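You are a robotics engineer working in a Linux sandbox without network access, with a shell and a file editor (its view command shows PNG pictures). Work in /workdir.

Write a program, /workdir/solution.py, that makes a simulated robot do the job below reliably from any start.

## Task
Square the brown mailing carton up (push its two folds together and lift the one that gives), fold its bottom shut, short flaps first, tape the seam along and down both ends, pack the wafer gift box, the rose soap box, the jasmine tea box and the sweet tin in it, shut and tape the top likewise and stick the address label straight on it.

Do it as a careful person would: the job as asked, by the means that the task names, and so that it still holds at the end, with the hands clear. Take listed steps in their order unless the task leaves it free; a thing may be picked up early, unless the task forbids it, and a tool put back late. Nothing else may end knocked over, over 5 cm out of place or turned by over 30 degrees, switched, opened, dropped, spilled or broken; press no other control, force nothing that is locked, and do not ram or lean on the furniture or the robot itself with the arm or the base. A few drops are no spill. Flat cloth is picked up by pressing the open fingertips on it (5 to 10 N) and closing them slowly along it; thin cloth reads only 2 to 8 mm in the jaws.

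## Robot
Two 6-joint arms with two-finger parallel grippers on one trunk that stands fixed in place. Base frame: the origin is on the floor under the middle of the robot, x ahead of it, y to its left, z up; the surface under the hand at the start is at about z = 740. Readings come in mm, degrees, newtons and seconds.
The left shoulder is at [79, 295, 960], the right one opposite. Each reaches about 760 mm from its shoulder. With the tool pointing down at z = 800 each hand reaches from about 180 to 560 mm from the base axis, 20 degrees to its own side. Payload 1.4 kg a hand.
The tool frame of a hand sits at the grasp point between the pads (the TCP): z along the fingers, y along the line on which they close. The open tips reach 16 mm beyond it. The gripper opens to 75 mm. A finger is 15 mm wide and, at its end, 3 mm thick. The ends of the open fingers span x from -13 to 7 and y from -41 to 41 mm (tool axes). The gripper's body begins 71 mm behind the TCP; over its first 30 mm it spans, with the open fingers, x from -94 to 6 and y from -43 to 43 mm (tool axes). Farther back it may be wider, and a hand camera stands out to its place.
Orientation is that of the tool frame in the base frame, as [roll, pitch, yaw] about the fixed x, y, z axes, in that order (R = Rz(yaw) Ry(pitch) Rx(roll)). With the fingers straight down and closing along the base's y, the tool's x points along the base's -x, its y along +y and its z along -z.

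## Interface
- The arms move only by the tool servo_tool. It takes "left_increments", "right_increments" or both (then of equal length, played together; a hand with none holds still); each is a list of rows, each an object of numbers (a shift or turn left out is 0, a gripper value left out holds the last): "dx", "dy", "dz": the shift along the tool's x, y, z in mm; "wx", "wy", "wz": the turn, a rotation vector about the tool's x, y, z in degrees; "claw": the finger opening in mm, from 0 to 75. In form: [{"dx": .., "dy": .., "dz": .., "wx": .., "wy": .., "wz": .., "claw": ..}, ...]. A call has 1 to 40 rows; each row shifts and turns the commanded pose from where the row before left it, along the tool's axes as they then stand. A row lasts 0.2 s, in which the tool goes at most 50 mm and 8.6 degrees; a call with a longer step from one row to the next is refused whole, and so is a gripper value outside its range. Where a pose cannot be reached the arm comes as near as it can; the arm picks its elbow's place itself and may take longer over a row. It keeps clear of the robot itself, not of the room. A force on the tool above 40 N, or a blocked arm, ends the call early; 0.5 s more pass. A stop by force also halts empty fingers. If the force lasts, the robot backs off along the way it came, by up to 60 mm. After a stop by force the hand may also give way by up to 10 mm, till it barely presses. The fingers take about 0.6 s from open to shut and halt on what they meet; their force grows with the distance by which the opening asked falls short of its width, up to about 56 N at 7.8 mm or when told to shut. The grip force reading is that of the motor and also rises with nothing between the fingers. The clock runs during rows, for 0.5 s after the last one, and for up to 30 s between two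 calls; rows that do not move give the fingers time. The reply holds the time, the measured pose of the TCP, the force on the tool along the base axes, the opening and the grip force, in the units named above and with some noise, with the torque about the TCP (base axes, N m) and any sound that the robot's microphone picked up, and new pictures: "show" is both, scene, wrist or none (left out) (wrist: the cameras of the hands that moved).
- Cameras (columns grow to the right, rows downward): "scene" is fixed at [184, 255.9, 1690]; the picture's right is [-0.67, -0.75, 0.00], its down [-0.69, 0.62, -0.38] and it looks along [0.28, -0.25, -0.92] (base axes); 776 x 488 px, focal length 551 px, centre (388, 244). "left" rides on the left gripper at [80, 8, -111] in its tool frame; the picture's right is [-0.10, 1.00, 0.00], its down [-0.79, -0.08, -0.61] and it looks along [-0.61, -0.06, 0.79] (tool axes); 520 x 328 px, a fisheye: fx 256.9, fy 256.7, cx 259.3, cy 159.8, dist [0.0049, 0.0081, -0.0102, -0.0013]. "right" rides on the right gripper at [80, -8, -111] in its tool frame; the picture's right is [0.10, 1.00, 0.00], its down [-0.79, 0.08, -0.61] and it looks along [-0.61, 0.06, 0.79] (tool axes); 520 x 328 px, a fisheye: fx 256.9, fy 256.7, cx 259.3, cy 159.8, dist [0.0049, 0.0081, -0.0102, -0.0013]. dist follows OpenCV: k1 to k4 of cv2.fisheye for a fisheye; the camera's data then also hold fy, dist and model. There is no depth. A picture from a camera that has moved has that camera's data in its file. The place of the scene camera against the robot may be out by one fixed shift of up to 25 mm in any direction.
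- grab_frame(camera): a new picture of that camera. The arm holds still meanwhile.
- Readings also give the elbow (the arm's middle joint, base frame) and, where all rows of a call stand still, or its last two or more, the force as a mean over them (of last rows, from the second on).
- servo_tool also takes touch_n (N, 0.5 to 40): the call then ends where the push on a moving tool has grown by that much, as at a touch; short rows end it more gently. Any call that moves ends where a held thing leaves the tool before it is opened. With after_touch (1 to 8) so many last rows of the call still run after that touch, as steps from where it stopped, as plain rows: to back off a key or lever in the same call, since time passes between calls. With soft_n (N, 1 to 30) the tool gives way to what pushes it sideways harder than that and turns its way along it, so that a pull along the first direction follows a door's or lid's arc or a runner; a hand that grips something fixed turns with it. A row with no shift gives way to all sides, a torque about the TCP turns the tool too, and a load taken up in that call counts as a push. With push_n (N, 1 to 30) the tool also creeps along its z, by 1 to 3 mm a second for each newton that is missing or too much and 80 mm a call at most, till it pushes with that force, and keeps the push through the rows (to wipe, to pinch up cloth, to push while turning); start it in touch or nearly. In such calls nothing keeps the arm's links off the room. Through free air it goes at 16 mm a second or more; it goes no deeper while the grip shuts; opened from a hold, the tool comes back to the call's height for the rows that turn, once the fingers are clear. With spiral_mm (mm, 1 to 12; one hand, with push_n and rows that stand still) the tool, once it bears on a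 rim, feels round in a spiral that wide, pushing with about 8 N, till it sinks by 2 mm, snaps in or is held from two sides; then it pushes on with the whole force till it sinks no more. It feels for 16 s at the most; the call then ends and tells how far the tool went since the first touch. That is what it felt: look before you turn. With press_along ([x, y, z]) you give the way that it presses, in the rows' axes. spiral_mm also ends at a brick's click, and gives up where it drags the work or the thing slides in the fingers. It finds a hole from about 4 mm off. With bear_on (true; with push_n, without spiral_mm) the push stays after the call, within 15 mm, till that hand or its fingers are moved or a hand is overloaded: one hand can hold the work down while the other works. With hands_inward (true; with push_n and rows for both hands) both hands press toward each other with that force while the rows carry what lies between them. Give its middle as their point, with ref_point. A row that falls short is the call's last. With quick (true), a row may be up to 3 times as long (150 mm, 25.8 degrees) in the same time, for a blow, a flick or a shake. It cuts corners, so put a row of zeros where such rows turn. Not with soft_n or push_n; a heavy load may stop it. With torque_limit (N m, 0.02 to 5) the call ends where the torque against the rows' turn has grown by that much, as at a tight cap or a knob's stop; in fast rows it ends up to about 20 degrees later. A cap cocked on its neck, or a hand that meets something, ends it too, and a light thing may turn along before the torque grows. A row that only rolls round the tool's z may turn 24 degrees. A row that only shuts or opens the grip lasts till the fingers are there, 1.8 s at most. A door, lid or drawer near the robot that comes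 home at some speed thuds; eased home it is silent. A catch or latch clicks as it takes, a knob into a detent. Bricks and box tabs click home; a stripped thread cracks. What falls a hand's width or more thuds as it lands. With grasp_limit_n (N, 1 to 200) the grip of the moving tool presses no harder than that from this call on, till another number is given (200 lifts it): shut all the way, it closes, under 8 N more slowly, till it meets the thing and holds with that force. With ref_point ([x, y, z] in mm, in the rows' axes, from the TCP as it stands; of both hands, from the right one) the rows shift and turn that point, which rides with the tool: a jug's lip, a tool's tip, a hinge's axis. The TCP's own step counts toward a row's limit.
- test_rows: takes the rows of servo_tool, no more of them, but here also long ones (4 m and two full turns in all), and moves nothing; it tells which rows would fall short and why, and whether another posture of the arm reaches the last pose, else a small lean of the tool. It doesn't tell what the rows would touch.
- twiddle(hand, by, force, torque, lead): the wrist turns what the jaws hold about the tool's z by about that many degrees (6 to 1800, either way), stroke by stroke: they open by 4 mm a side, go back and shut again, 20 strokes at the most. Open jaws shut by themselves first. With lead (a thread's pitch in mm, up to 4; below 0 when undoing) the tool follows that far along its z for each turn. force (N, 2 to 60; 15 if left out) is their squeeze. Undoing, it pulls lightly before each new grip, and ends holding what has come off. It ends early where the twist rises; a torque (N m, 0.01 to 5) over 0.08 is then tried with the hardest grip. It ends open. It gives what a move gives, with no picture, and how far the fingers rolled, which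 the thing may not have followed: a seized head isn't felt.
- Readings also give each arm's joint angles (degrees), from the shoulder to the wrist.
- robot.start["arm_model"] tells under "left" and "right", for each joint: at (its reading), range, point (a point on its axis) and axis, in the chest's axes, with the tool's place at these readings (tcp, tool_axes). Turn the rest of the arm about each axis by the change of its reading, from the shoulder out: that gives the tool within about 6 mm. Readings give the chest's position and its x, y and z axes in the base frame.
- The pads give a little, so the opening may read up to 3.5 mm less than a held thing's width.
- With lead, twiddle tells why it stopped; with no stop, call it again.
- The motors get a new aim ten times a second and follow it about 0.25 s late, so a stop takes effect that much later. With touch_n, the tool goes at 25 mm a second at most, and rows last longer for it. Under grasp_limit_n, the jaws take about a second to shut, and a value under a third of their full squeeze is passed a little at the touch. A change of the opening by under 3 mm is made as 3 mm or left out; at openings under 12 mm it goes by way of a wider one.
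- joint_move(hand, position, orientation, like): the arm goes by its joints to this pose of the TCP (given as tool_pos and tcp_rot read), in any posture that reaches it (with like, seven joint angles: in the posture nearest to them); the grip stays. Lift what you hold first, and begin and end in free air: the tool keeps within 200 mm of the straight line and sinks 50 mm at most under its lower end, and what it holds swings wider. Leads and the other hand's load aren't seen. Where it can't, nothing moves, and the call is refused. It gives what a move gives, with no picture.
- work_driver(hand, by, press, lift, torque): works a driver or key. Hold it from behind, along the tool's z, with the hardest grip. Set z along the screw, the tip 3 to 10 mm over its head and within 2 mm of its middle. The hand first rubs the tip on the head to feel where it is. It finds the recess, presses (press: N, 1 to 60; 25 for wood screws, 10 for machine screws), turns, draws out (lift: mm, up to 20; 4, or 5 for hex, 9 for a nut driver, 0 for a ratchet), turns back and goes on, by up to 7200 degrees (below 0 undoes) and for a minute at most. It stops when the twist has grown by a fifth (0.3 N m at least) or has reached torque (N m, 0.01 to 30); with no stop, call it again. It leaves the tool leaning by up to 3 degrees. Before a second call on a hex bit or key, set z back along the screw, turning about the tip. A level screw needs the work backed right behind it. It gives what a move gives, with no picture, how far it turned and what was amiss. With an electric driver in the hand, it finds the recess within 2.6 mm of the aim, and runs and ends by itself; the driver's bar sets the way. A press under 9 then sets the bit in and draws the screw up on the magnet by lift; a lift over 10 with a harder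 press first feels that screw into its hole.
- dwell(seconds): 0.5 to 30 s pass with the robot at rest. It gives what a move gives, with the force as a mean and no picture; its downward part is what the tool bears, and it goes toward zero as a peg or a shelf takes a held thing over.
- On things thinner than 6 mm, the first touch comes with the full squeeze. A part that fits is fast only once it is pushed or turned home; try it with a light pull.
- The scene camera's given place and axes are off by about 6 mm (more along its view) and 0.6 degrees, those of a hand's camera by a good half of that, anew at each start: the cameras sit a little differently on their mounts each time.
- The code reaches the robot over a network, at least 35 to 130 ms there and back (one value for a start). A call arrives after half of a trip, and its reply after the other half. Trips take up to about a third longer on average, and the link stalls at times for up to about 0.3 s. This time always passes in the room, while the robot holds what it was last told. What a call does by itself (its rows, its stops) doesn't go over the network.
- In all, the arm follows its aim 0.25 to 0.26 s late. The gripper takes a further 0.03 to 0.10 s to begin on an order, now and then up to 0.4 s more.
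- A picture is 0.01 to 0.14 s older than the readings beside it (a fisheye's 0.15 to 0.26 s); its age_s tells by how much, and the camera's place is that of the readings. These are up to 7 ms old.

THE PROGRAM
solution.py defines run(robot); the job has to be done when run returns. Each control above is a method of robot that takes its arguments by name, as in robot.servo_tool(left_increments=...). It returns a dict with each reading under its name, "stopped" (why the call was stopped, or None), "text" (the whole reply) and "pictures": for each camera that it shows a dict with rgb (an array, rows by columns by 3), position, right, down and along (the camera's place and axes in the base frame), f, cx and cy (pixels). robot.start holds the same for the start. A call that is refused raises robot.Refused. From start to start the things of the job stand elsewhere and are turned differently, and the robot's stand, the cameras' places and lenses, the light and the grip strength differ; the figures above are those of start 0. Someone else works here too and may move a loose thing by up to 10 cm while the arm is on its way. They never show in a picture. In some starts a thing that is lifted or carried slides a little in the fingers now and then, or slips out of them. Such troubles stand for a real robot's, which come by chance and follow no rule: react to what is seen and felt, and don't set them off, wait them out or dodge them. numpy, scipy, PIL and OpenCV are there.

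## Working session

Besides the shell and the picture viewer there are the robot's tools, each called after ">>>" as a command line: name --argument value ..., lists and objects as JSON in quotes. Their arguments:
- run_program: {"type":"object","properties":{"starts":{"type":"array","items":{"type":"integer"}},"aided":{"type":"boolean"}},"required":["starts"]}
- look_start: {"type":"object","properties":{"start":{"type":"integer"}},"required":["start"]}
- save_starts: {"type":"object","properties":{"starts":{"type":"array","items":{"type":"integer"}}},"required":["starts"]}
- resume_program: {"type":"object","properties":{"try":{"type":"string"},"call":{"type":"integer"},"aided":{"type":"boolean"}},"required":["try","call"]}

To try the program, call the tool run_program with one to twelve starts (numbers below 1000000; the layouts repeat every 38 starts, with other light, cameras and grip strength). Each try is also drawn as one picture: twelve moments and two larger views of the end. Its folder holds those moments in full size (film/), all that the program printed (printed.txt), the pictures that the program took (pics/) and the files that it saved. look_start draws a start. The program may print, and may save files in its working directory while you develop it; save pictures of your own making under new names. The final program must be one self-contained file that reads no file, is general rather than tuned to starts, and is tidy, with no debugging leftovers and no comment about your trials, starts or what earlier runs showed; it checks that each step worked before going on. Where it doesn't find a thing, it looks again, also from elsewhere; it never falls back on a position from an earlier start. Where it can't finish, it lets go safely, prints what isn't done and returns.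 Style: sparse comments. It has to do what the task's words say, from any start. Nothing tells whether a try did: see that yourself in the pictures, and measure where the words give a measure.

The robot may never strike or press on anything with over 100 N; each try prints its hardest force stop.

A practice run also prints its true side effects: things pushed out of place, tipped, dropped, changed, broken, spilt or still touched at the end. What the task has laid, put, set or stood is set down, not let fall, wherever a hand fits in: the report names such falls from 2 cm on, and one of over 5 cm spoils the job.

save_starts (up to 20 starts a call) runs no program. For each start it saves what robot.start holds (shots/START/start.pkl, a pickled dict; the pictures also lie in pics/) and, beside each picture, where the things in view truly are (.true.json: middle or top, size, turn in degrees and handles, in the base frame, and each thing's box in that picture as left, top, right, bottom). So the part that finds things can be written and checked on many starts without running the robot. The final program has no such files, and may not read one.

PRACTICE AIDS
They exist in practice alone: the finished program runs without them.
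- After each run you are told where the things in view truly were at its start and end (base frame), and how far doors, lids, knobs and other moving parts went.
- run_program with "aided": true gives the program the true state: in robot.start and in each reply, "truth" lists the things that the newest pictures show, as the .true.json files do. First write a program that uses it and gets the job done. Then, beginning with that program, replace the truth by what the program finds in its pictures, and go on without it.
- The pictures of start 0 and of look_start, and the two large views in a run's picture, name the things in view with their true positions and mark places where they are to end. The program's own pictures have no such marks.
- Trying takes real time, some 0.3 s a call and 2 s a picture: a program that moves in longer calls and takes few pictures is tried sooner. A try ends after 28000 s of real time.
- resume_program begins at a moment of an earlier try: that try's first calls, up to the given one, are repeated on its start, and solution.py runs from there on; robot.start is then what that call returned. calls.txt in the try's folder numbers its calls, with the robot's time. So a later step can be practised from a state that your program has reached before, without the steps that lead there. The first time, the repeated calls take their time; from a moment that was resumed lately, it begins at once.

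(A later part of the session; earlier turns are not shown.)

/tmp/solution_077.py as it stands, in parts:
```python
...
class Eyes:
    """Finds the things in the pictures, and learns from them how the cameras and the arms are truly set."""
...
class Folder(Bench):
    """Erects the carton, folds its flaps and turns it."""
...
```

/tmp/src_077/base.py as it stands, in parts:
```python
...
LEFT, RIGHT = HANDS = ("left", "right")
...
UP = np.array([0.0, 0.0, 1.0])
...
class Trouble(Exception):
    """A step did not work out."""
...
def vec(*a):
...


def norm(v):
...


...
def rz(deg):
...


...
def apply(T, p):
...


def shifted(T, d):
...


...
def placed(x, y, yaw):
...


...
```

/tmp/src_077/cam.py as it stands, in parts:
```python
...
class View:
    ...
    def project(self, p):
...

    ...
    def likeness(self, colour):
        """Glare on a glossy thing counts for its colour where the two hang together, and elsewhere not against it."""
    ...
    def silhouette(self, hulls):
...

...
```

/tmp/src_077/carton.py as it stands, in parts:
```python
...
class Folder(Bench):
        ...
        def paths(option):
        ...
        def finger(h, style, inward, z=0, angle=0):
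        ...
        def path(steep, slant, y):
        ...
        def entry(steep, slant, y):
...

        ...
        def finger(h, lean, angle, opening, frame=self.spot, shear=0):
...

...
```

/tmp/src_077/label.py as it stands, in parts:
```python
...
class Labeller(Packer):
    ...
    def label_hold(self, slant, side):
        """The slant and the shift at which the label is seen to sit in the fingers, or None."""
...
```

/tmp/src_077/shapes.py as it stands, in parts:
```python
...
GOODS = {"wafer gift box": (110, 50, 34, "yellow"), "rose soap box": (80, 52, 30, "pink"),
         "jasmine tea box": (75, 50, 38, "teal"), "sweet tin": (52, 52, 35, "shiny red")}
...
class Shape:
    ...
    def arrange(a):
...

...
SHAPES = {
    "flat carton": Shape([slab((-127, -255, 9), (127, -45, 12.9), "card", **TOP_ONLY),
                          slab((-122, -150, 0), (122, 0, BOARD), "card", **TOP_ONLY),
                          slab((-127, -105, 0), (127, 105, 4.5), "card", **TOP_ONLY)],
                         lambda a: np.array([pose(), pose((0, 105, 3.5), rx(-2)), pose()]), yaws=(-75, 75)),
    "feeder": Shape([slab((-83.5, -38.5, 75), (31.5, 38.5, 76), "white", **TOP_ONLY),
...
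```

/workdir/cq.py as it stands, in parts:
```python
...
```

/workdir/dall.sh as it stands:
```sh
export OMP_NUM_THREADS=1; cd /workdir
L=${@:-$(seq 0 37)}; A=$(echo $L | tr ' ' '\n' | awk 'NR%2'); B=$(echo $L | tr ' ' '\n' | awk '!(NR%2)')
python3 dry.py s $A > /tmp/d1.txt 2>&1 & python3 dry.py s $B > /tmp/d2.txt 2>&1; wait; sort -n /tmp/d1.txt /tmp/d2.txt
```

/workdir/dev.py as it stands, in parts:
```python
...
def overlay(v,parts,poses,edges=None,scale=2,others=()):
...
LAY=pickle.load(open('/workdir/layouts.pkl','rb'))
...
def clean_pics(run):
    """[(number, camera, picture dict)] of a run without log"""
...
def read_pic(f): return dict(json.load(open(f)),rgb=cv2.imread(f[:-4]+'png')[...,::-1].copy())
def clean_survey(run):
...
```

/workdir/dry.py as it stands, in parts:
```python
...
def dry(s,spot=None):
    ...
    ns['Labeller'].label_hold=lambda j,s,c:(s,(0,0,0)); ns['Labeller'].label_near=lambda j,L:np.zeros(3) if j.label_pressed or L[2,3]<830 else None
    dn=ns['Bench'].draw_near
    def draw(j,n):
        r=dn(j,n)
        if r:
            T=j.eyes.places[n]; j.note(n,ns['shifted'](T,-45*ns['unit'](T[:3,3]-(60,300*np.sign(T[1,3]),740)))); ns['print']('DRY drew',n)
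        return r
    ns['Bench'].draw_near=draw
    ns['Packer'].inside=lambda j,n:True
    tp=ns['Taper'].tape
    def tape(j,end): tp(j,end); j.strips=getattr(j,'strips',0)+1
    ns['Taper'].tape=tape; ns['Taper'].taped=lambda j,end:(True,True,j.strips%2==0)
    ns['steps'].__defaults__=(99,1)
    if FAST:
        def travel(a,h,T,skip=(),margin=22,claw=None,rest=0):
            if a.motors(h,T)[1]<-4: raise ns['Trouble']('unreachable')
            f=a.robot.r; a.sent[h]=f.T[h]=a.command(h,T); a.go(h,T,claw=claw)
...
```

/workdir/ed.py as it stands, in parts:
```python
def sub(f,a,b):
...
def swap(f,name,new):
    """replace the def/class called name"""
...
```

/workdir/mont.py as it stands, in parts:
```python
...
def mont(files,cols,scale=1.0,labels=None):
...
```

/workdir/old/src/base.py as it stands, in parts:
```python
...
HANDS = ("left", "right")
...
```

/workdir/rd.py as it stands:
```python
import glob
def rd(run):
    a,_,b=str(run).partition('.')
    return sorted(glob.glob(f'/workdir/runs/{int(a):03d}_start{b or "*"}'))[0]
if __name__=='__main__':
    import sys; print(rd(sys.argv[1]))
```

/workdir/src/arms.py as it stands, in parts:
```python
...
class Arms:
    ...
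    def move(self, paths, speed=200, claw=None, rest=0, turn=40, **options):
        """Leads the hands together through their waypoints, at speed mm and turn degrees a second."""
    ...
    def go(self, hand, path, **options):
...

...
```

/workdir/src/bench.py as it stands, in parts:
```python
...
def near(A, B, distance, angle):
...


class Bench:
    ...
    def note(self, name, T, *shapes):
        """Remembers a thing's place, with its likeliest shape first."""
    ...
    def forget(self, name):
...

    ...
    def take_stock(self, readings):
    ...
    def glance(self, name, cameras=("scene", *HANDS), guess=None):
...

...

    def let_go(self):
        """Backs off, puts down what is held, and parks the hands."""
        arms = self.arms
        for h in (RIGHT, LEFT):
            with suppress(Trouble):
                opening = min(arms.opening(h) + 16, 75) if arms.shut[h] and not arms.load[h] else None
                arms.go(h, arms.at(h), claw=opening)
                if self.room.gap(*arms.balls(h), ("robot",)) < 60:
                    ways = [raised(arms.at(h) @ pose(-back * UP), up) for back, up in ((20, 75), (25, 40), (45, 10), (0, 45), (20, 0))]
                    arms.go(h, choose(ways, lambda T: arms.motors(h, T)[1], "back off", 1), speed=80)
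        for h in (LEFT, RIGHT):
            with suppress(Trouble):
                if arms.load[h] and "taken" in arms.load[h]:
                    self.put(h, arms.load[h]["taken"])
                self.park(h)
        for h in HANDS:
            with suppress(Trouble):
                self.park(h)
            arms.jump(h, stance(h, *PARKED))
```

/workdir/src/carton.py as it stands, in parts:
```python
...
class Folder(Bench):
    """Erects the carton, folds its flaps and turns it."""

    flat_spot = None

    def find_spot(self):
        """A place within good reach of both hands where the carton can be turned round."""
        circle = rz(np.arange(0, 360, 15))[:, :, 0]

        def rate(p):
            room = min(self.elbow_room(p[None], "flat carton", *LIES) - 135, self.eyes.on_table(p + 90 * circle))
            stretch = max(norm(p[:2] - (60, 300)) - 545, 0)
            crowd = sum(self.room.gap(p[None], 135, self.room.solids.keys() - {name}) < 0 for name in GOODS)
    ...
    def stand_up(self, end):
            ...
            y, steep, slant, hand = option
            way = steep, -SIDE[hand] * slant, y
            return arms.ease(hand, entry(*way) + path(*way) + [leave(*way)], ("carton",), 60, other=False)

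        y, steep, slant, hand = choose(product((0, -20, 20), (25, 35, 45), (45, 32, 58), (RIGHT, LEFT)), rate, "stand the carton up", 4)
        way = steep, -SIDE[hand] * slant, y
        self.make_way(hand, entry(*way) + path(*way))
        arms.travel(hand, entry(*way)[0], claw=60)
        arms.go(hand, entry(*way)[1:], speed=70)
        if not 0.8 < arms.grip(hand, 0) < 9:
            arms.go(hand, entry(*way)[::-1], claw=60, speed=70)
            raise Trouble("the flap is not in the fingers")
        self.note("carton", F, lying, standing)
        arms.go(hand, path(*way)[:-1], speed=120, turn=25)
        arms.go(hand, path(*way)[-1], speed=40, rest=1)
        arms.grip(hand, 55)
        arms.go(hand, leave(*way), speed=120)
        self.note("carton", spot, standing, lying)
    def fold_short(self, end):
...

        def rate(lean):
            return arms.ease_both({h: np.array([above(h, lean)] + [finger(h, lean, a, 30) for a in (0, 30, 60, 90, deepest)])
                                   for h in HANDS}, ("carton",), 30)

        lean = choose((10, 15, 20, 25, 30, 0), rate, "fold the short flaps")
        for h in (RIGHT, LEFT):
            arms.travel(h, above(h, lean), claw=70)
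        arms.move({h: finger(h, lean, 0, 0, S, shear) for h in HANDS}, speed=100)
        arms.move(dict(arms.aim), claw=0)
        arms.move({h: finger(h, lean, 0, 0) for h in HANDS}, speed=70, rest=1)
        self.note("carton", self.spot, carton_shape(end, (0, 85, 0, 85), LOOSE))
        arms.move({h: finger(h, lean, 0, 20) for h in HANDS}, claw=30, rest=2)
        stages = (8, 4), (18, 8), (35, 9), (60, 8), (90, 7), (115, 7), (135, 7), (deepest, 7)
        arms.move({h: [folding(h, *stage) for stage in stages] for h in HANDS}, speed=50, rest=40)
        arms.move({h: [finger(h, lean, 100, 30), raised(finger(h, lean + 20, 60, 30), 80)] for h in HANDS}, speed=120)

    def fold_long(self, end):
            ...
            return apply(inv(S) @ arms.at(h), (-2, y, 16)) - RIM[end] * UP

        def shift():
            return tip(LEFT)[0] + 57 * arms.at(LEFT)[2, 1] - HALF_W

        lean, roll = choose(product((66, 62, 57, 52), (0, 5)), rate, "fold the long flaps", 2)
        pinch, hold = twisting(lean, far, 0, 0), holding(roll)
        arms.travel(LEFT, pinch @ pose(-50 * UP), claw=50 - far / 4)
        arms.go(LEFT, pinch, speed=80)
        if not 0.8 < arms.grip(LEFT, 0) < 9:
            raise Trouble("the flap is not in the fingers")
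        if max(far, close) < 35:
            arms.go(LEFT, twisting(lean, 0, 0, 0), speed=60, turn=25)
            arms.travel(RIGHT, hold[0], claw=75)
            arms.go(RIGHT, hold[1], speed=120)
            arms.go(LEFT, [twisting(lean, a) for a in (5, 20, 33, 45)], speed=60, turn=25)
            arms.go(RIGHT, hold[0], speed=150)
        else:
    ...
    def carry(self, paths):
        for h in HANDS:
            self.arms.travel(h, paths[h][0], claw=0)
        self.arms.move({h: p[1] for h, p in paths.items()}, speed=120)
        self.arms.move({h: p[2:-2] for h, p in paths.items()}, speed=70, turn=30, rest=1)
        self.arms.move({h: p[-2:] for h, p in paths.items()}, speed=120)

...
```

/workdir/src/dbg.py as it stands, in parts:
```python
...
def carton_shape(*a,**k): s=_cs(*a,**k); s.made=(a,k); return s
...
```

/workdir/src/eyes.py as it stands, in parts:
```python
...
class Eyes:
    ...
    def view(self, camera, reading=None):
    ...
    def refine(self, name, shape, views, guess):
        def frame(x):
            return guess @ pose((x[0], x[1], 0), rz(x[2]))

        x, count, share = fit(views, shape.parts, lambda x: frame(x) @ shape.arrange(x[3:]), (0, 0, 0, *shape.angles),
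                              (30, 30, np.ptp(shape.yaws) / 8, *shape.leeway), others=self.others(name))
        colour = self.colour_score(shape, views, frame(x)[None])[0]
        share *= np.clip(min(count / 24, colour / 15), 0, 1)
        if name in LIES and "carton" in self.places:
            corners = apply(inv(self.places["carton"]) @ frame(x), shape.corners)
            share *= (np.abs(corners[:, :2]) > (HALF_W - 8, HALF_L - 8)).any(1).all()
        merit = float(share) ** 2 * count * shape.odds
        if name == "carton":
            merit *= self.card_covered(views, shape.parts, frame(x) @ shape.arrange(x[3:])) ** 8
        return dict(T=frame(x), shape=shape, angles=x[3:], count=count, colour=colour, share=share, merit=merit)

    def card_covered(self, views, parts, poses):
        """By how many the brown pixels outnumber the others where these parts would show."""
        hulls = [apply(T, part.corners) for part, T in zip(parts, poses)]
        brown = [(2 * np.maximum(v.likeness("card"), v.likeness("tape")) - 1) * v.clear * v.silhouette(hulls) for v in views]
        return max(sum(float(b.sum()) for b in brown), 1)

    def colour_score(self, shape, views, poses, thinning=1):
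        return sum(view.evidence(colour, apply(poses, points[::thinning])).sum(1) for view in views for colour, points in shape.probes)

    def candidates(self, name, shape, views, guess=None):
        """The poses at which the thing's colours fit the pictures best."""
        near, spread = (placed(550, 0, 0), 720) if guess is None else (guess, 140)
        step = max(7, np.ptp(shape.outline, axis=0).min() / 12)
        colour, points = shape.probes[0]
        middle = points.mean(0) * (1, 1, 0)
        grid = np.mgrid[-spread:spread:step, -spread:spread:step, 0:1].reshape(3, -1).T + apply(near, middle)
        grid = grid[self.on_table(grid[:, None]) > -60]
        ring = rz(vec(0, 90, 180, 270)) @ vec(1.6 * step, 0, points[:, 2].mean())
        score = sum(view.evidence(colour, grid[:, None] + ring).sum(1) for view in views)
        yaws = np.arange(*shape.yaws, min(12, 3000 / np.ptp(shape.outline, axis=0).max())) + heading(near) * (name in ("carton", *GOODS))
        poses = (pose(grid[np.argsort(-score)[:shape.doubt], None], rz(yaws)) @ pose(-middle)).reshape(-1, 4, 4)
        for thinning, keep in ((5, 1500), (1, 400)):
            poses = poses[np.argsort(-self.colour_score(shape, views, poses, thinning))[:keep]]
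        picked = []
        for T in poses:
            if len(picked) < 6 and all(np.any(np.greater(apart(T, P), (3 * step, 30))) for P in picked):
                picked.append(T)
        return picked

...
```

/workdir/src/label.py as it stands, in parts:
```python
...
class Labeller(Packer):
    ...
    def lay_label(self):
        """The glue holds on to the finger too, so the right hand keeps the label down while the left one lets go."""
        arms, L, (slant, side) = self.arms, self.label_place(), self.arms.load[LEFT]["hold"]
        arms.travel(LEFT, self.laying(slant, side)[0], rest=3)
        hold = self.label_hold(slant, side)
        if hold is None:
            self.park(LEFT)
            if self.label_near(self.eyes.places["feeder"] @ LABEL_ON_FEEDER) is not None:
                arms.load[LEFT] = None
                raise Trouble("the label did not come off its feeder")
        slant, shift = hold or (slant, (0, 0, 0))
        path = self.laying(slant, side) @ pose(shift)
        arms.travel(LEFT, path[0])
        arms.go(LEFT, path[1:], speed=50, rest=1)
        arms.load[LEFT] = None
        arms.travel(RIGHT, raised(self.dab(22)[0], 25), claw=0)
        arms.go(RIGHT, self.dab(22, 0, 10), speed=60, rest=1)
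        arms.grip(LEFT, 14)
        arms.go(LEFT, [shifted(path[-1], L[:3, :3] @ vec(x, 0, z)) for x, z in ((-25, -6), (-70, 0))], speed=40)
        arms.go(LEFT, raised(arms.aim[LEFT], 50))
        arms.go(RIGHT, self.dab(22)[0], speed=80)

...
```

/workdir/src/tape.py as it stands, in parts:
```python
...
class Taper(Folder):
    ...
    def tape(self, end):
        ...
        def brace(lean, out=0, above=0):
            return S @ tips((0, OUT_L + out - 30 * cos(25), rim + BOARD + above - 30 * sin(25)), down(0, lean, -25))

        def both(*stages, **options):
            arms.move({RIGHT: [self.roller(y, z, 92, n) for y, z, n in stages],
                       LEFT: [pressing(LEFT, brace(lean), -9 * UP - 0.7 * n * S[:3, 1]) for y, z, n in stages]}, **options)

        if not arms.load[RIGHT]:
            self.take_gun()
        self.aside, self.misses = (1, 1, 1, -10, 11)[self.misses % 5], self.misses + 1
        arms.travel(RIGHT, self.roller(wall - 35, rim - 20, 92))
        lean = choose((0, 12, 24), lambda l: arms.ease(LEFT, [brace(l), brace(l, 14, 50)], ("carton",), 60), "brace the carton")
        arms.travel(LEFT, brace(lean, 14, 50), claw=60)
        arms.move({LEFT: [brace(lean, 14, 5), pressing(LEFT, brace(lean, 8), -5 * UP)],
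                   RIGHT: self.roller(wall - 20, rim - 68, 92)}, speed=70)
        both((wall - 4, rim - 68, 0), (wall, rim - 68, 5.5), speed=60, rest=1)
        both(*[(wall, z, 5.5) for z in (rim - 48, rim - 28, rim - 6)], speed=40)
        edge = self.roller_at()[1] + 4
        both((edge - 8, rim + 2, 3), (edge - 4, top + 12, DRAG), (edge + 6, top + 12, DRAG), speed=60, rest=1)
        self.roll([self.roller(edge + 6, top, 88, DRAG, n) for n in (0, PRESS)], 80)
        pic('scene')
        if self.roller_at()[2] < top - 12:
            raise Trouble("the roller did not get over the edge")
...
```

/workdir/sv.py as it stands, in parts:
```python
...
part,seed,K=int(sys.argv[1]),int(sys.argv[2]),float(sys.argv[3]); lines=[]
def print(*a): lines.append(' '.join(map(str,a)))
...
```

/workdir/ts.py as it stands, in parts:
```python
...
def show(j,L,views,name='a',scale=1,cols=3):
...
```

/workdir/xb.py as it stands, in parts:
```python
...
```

```bash
cd /workdir && export OMP_NUM_THREADS=1; cat > /tmp/e.py <<'EOF'
exec(open('dev.py').read())
j,R=clean_survey('77.43')
j.take_stock(R)
V=[j.eyes.view('scene',R[-1])]+[j.eyes.view(h,r) for r in R for h in HANDS]
T=LAY[5]['sweet tin']; sh=SHAPES['sweet tin']; ims=[]
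f=j.eyes.refine('sweet tin',sh,V,T); print({k:f[k] for k in('count','share','colour')},f['T'][:2,3])
for v in V:
    p=v.project(T[:3,3]+UP*17)
    if 20<p[0]<v.w-20 and 20<p[1]<v.h-20:
        im=overlay(v,sh.parts,f['T']@sh.arrange(sh.angles),scale=3); x,y=np.int_(p*3); ims.append(im[max(y-100,0):y+100,max(x-100,0):x+100].copy())
cv2.imwrite('v/a.png',mont(ims,7))
EOF
python3 - < /tmp/e.py
```

```text
   flat carton [(151, 0.77, 58, 0)] [457 116] 9 []
   flat carton [(1027, 0.87, 358, 0)] [440 129] 9 []
   feeder [(498, 0.82, 146, 0)] [355 376] 9 []
   leaflet [(493, 0.71, 186, 0), (489, 0.7, 186, 0)] [846 118] 8 []
   gun [(757, 0.8, 274, 0)] [ 517 -274] 18 []
   wafer gift box [(398, 0.9, 300, 0)] [292 257] 18 []
   rose soap box [(249, 0.97, 197, 0), (95, 0.45, 198, 0)] [663 -80] 24 []
   jasmine tea box [(337, 0.92, 327, 0)] [642 125] 66 []
   sweet tin [(46, 0.36, 249, 0), (34, 0.29, 166, 0), (26, 0.27, 186, 0)] [ 407 -346] 0 []
survey share 0.8800870511425463
{'count': 96, 'share': np.float64(1.0105263157894737), 'colour': np.float32(140.89047)} [698.1  37.2]
```

View /workdir/v/a.png

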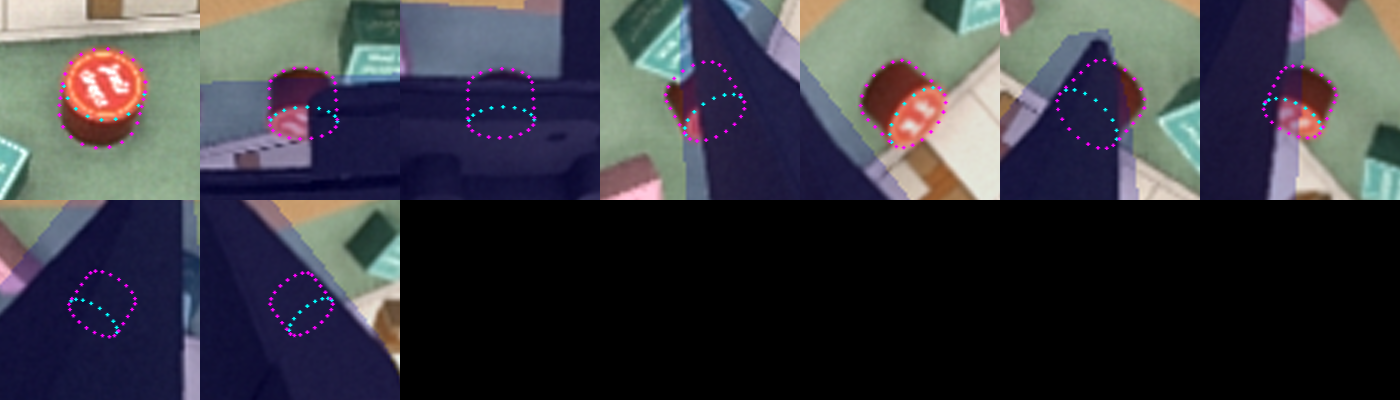

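```bash
cd /workdir && export OMP_NUM_THREADS=1; cat > /tmp/e.py <<'EOF'
from ed import *
sub('eyes','''        ring = rz(vec(0, 90, 180, 270))''','''        if name in GOODS and "gun" in self.places:
            gun = self.shapes["gun"].balls
            grid = grid[(norm((grid[:, None] - apply(self.places["gun"], gun[:, :3]))[..., :2]) > gun[:, 3] + 8).all(1)]
        ring = rz(vec(0, 90, 180, 270))''')
swap('eyes','card_covered','''
    def card_covered(self, views, parts, poses):
        """By how many the brown pixels outnumber the others where these parts would show."""
        hulls = [apply(T, part.corners) for part, T in zip(parts, poses)]
        brown = [(2 * np.maximum(v.likeness("card"), v.likeness("tape")) - 1) * v.clear * v.silhouette(hulls) for v in views]
        return max(sum(float(b.sum()) for b in brown), 1)

    def carton_moved(self):
        """Whether the carton's outline fits the scene clearly better somewhere else."""
        shape, view, ways = self.shapes["carton"], self.view("scene"), rz(np.arange(0, 360, 45))[:, :, 0]
        poses = self.places["carton"] @ shape.arrange(shape.angles)
        here, *elsewhere = (self.card_covered([view], shape.parts, shifted(poses, step)) for step in (0, *25 * ways, *70 * ways))
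        print('   moved?', int(max(elsewhere) - here))
        return max(elsewhere) > here + 900
''')
sub('carton','''    flat_spot = None
''','''    flat_spot = doubted = None
''')
sub('carton','''    def let_go(self):
''','''    def confirm(self):
        """Makes sure that the carton is still there when the hands arrive. A full look since the last doubt overrules this one."""
        S = self.eyes.places["carton"]
        if self.eyes.carton_moved() and (self.doubted is None or not near(S, self.doubted, 8, 4)):
            self.doubted = S
            raise Trouble("the carton is not where it was")

    def let_go(self):
''')
sub('carton','''        arms.go(hand, entry(*way)[1:], speed=70)
''','''        self.confirm()
        arms.go(hand, entry(*way)[1:], speed=70)
''')
sub('carton','''        arms.move({h: finger(h, lean, 0, 0, S, shear) for h in HANDS}, speed=100)
''','''        self.confirm()
        arms.move({h: finger(h, lean, 0, 0, S, shear) for h in HANDS}, speed=100)
''')
sub('carton','''        arms.go(LEFT, pinch, speed=80)
''','''        self.confirm()
        arms.go(LEFT, pinch, speed=80)
''')
sub('carton','''            self.arms.travel(h, paths[h][0], claw=0)
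        self.arms.move({h: p[1]''','''            self.arms.travel(h, paths[h][0], claw=0)
        self.confirm()
        self.arms.move({h: p[1]''')
sub('tape','''        arms.travel(LEFT, brace(lean, 14, 50), claw=60)
''','''        arms.travel(LEFT, brace(lean, 14, 50), claw=60)
        self.confirm()
        self.misses += 1
''')
sub('tape','''        self.aside, self.misses = (1, 1, 1, -10, 11)[self.misses % 5], self.misses + 1
''','''        self.aside = (1, 1, 1, -10, 11)[self.misses % 5]
''')
sub('pack','''        with suppress(Trouble):
            arms.go(RIGHT, path[1:-1]''','''        self.confirm()
        with suppress(Trouble):
            arms.go(RIGHT, path[1:-1]''')
sub('label','''        hold = self.label_hold(slant, side)
''','''        self.confirm()
        hold = self.label_hold(slant, side)
''')
s=open('dry.py').read().replace("    ns['Packer'].inside","    ns['Eyes'].carton_moved=lambda e:False\n    ns['Packer'].inside"); open('dry.py','w').write(s)
EOF
python3 - < /tmp/e.py; grep -n -A4 "^def shifted" src/base.py; python3 sv.py 1 1 0 43; cat > /tmp/e.py <<'EOF'
exec(open('dev.py').read())
j,R=clean_survey('77.46'); print=lambda *a:0
j.take_stock(R); del print
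Q=[q for q in clean_pics('77.46')][11:]; C=[l.split() for l in open(rd('77.46')+'/calls.txt') if 'grab' in l]
pic={int(c[0]):q for q,c in zip(Q,C)}
r=dict(R[-1],pictures={'scene':read_pic(pic[286][2])}); j.arms.reading=r
j.note('carton',placed(410,-50,30),carton_shape('top',leeway=(15,3,3,3,3))); j.forget('flat carton'); j.glance('carton',('scene',)); print(j.eyes.carton_moved())
j.arms.reading=dict(r,right_tool_pos=[430.6,-76.4,979.8],right_tcp_rot=[-174.8,-25.0,-56.6],pictures={'scene':read_pic([q for q in clean_pics('83.46') if q[1]=='scene'][-1][2])}); print(j.eyes.carton_moved())
EOF
python3 - < /tmp/e.py
```

```text
99:def shifted(T, d):
100-    return pose(d) @ T
101-
102-
103-def raised(T, height):
77.43 0.88 | Traceback (most recent call last):
  File "<stdin>", line 7, in <module>
  File "src/bench.py", line 40, in forget
    del self.eyes.places[name], self.room.solids[name]
                                ~~~~~~~~~~~~~~~~^^^^^^
KeyError: 'flat carton'
```

```bash
cd /workdir && export OMP_NUM_THREADS=1; python3 -c "
from ed import *
sub('eyes','for step in (0, *25','for step in (0 * UP, *25')"; sed -i "s/j.forget('flat carton')/j.eyes.places.pop('flat carton')/" /tmp/e.py; python3 - < /tmp/e.py; python3 xb.py && FAST=1 sh dall.sh 1 8
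```

```text
   carton [(364, 0.88, 48, 0)] [412 -56] 32 [ 0 -2  1  1 -1]
   moved? -2059
False
   moved? 1893
True
1 spot [410. -50.] steps 16 |
8 spot [410. -50.] steps 16 |   get at the folds -1.1 {'left': ( |  ease right -0: spare 31 at 2 [-2 27 98 56 52 -2]; gun -1 at [ 0 17];  |
```

```bash
cd /workdir && rm -rf /tmp/src_084 && cp -r src /tmp/src_084
```

```text
(no output)
```

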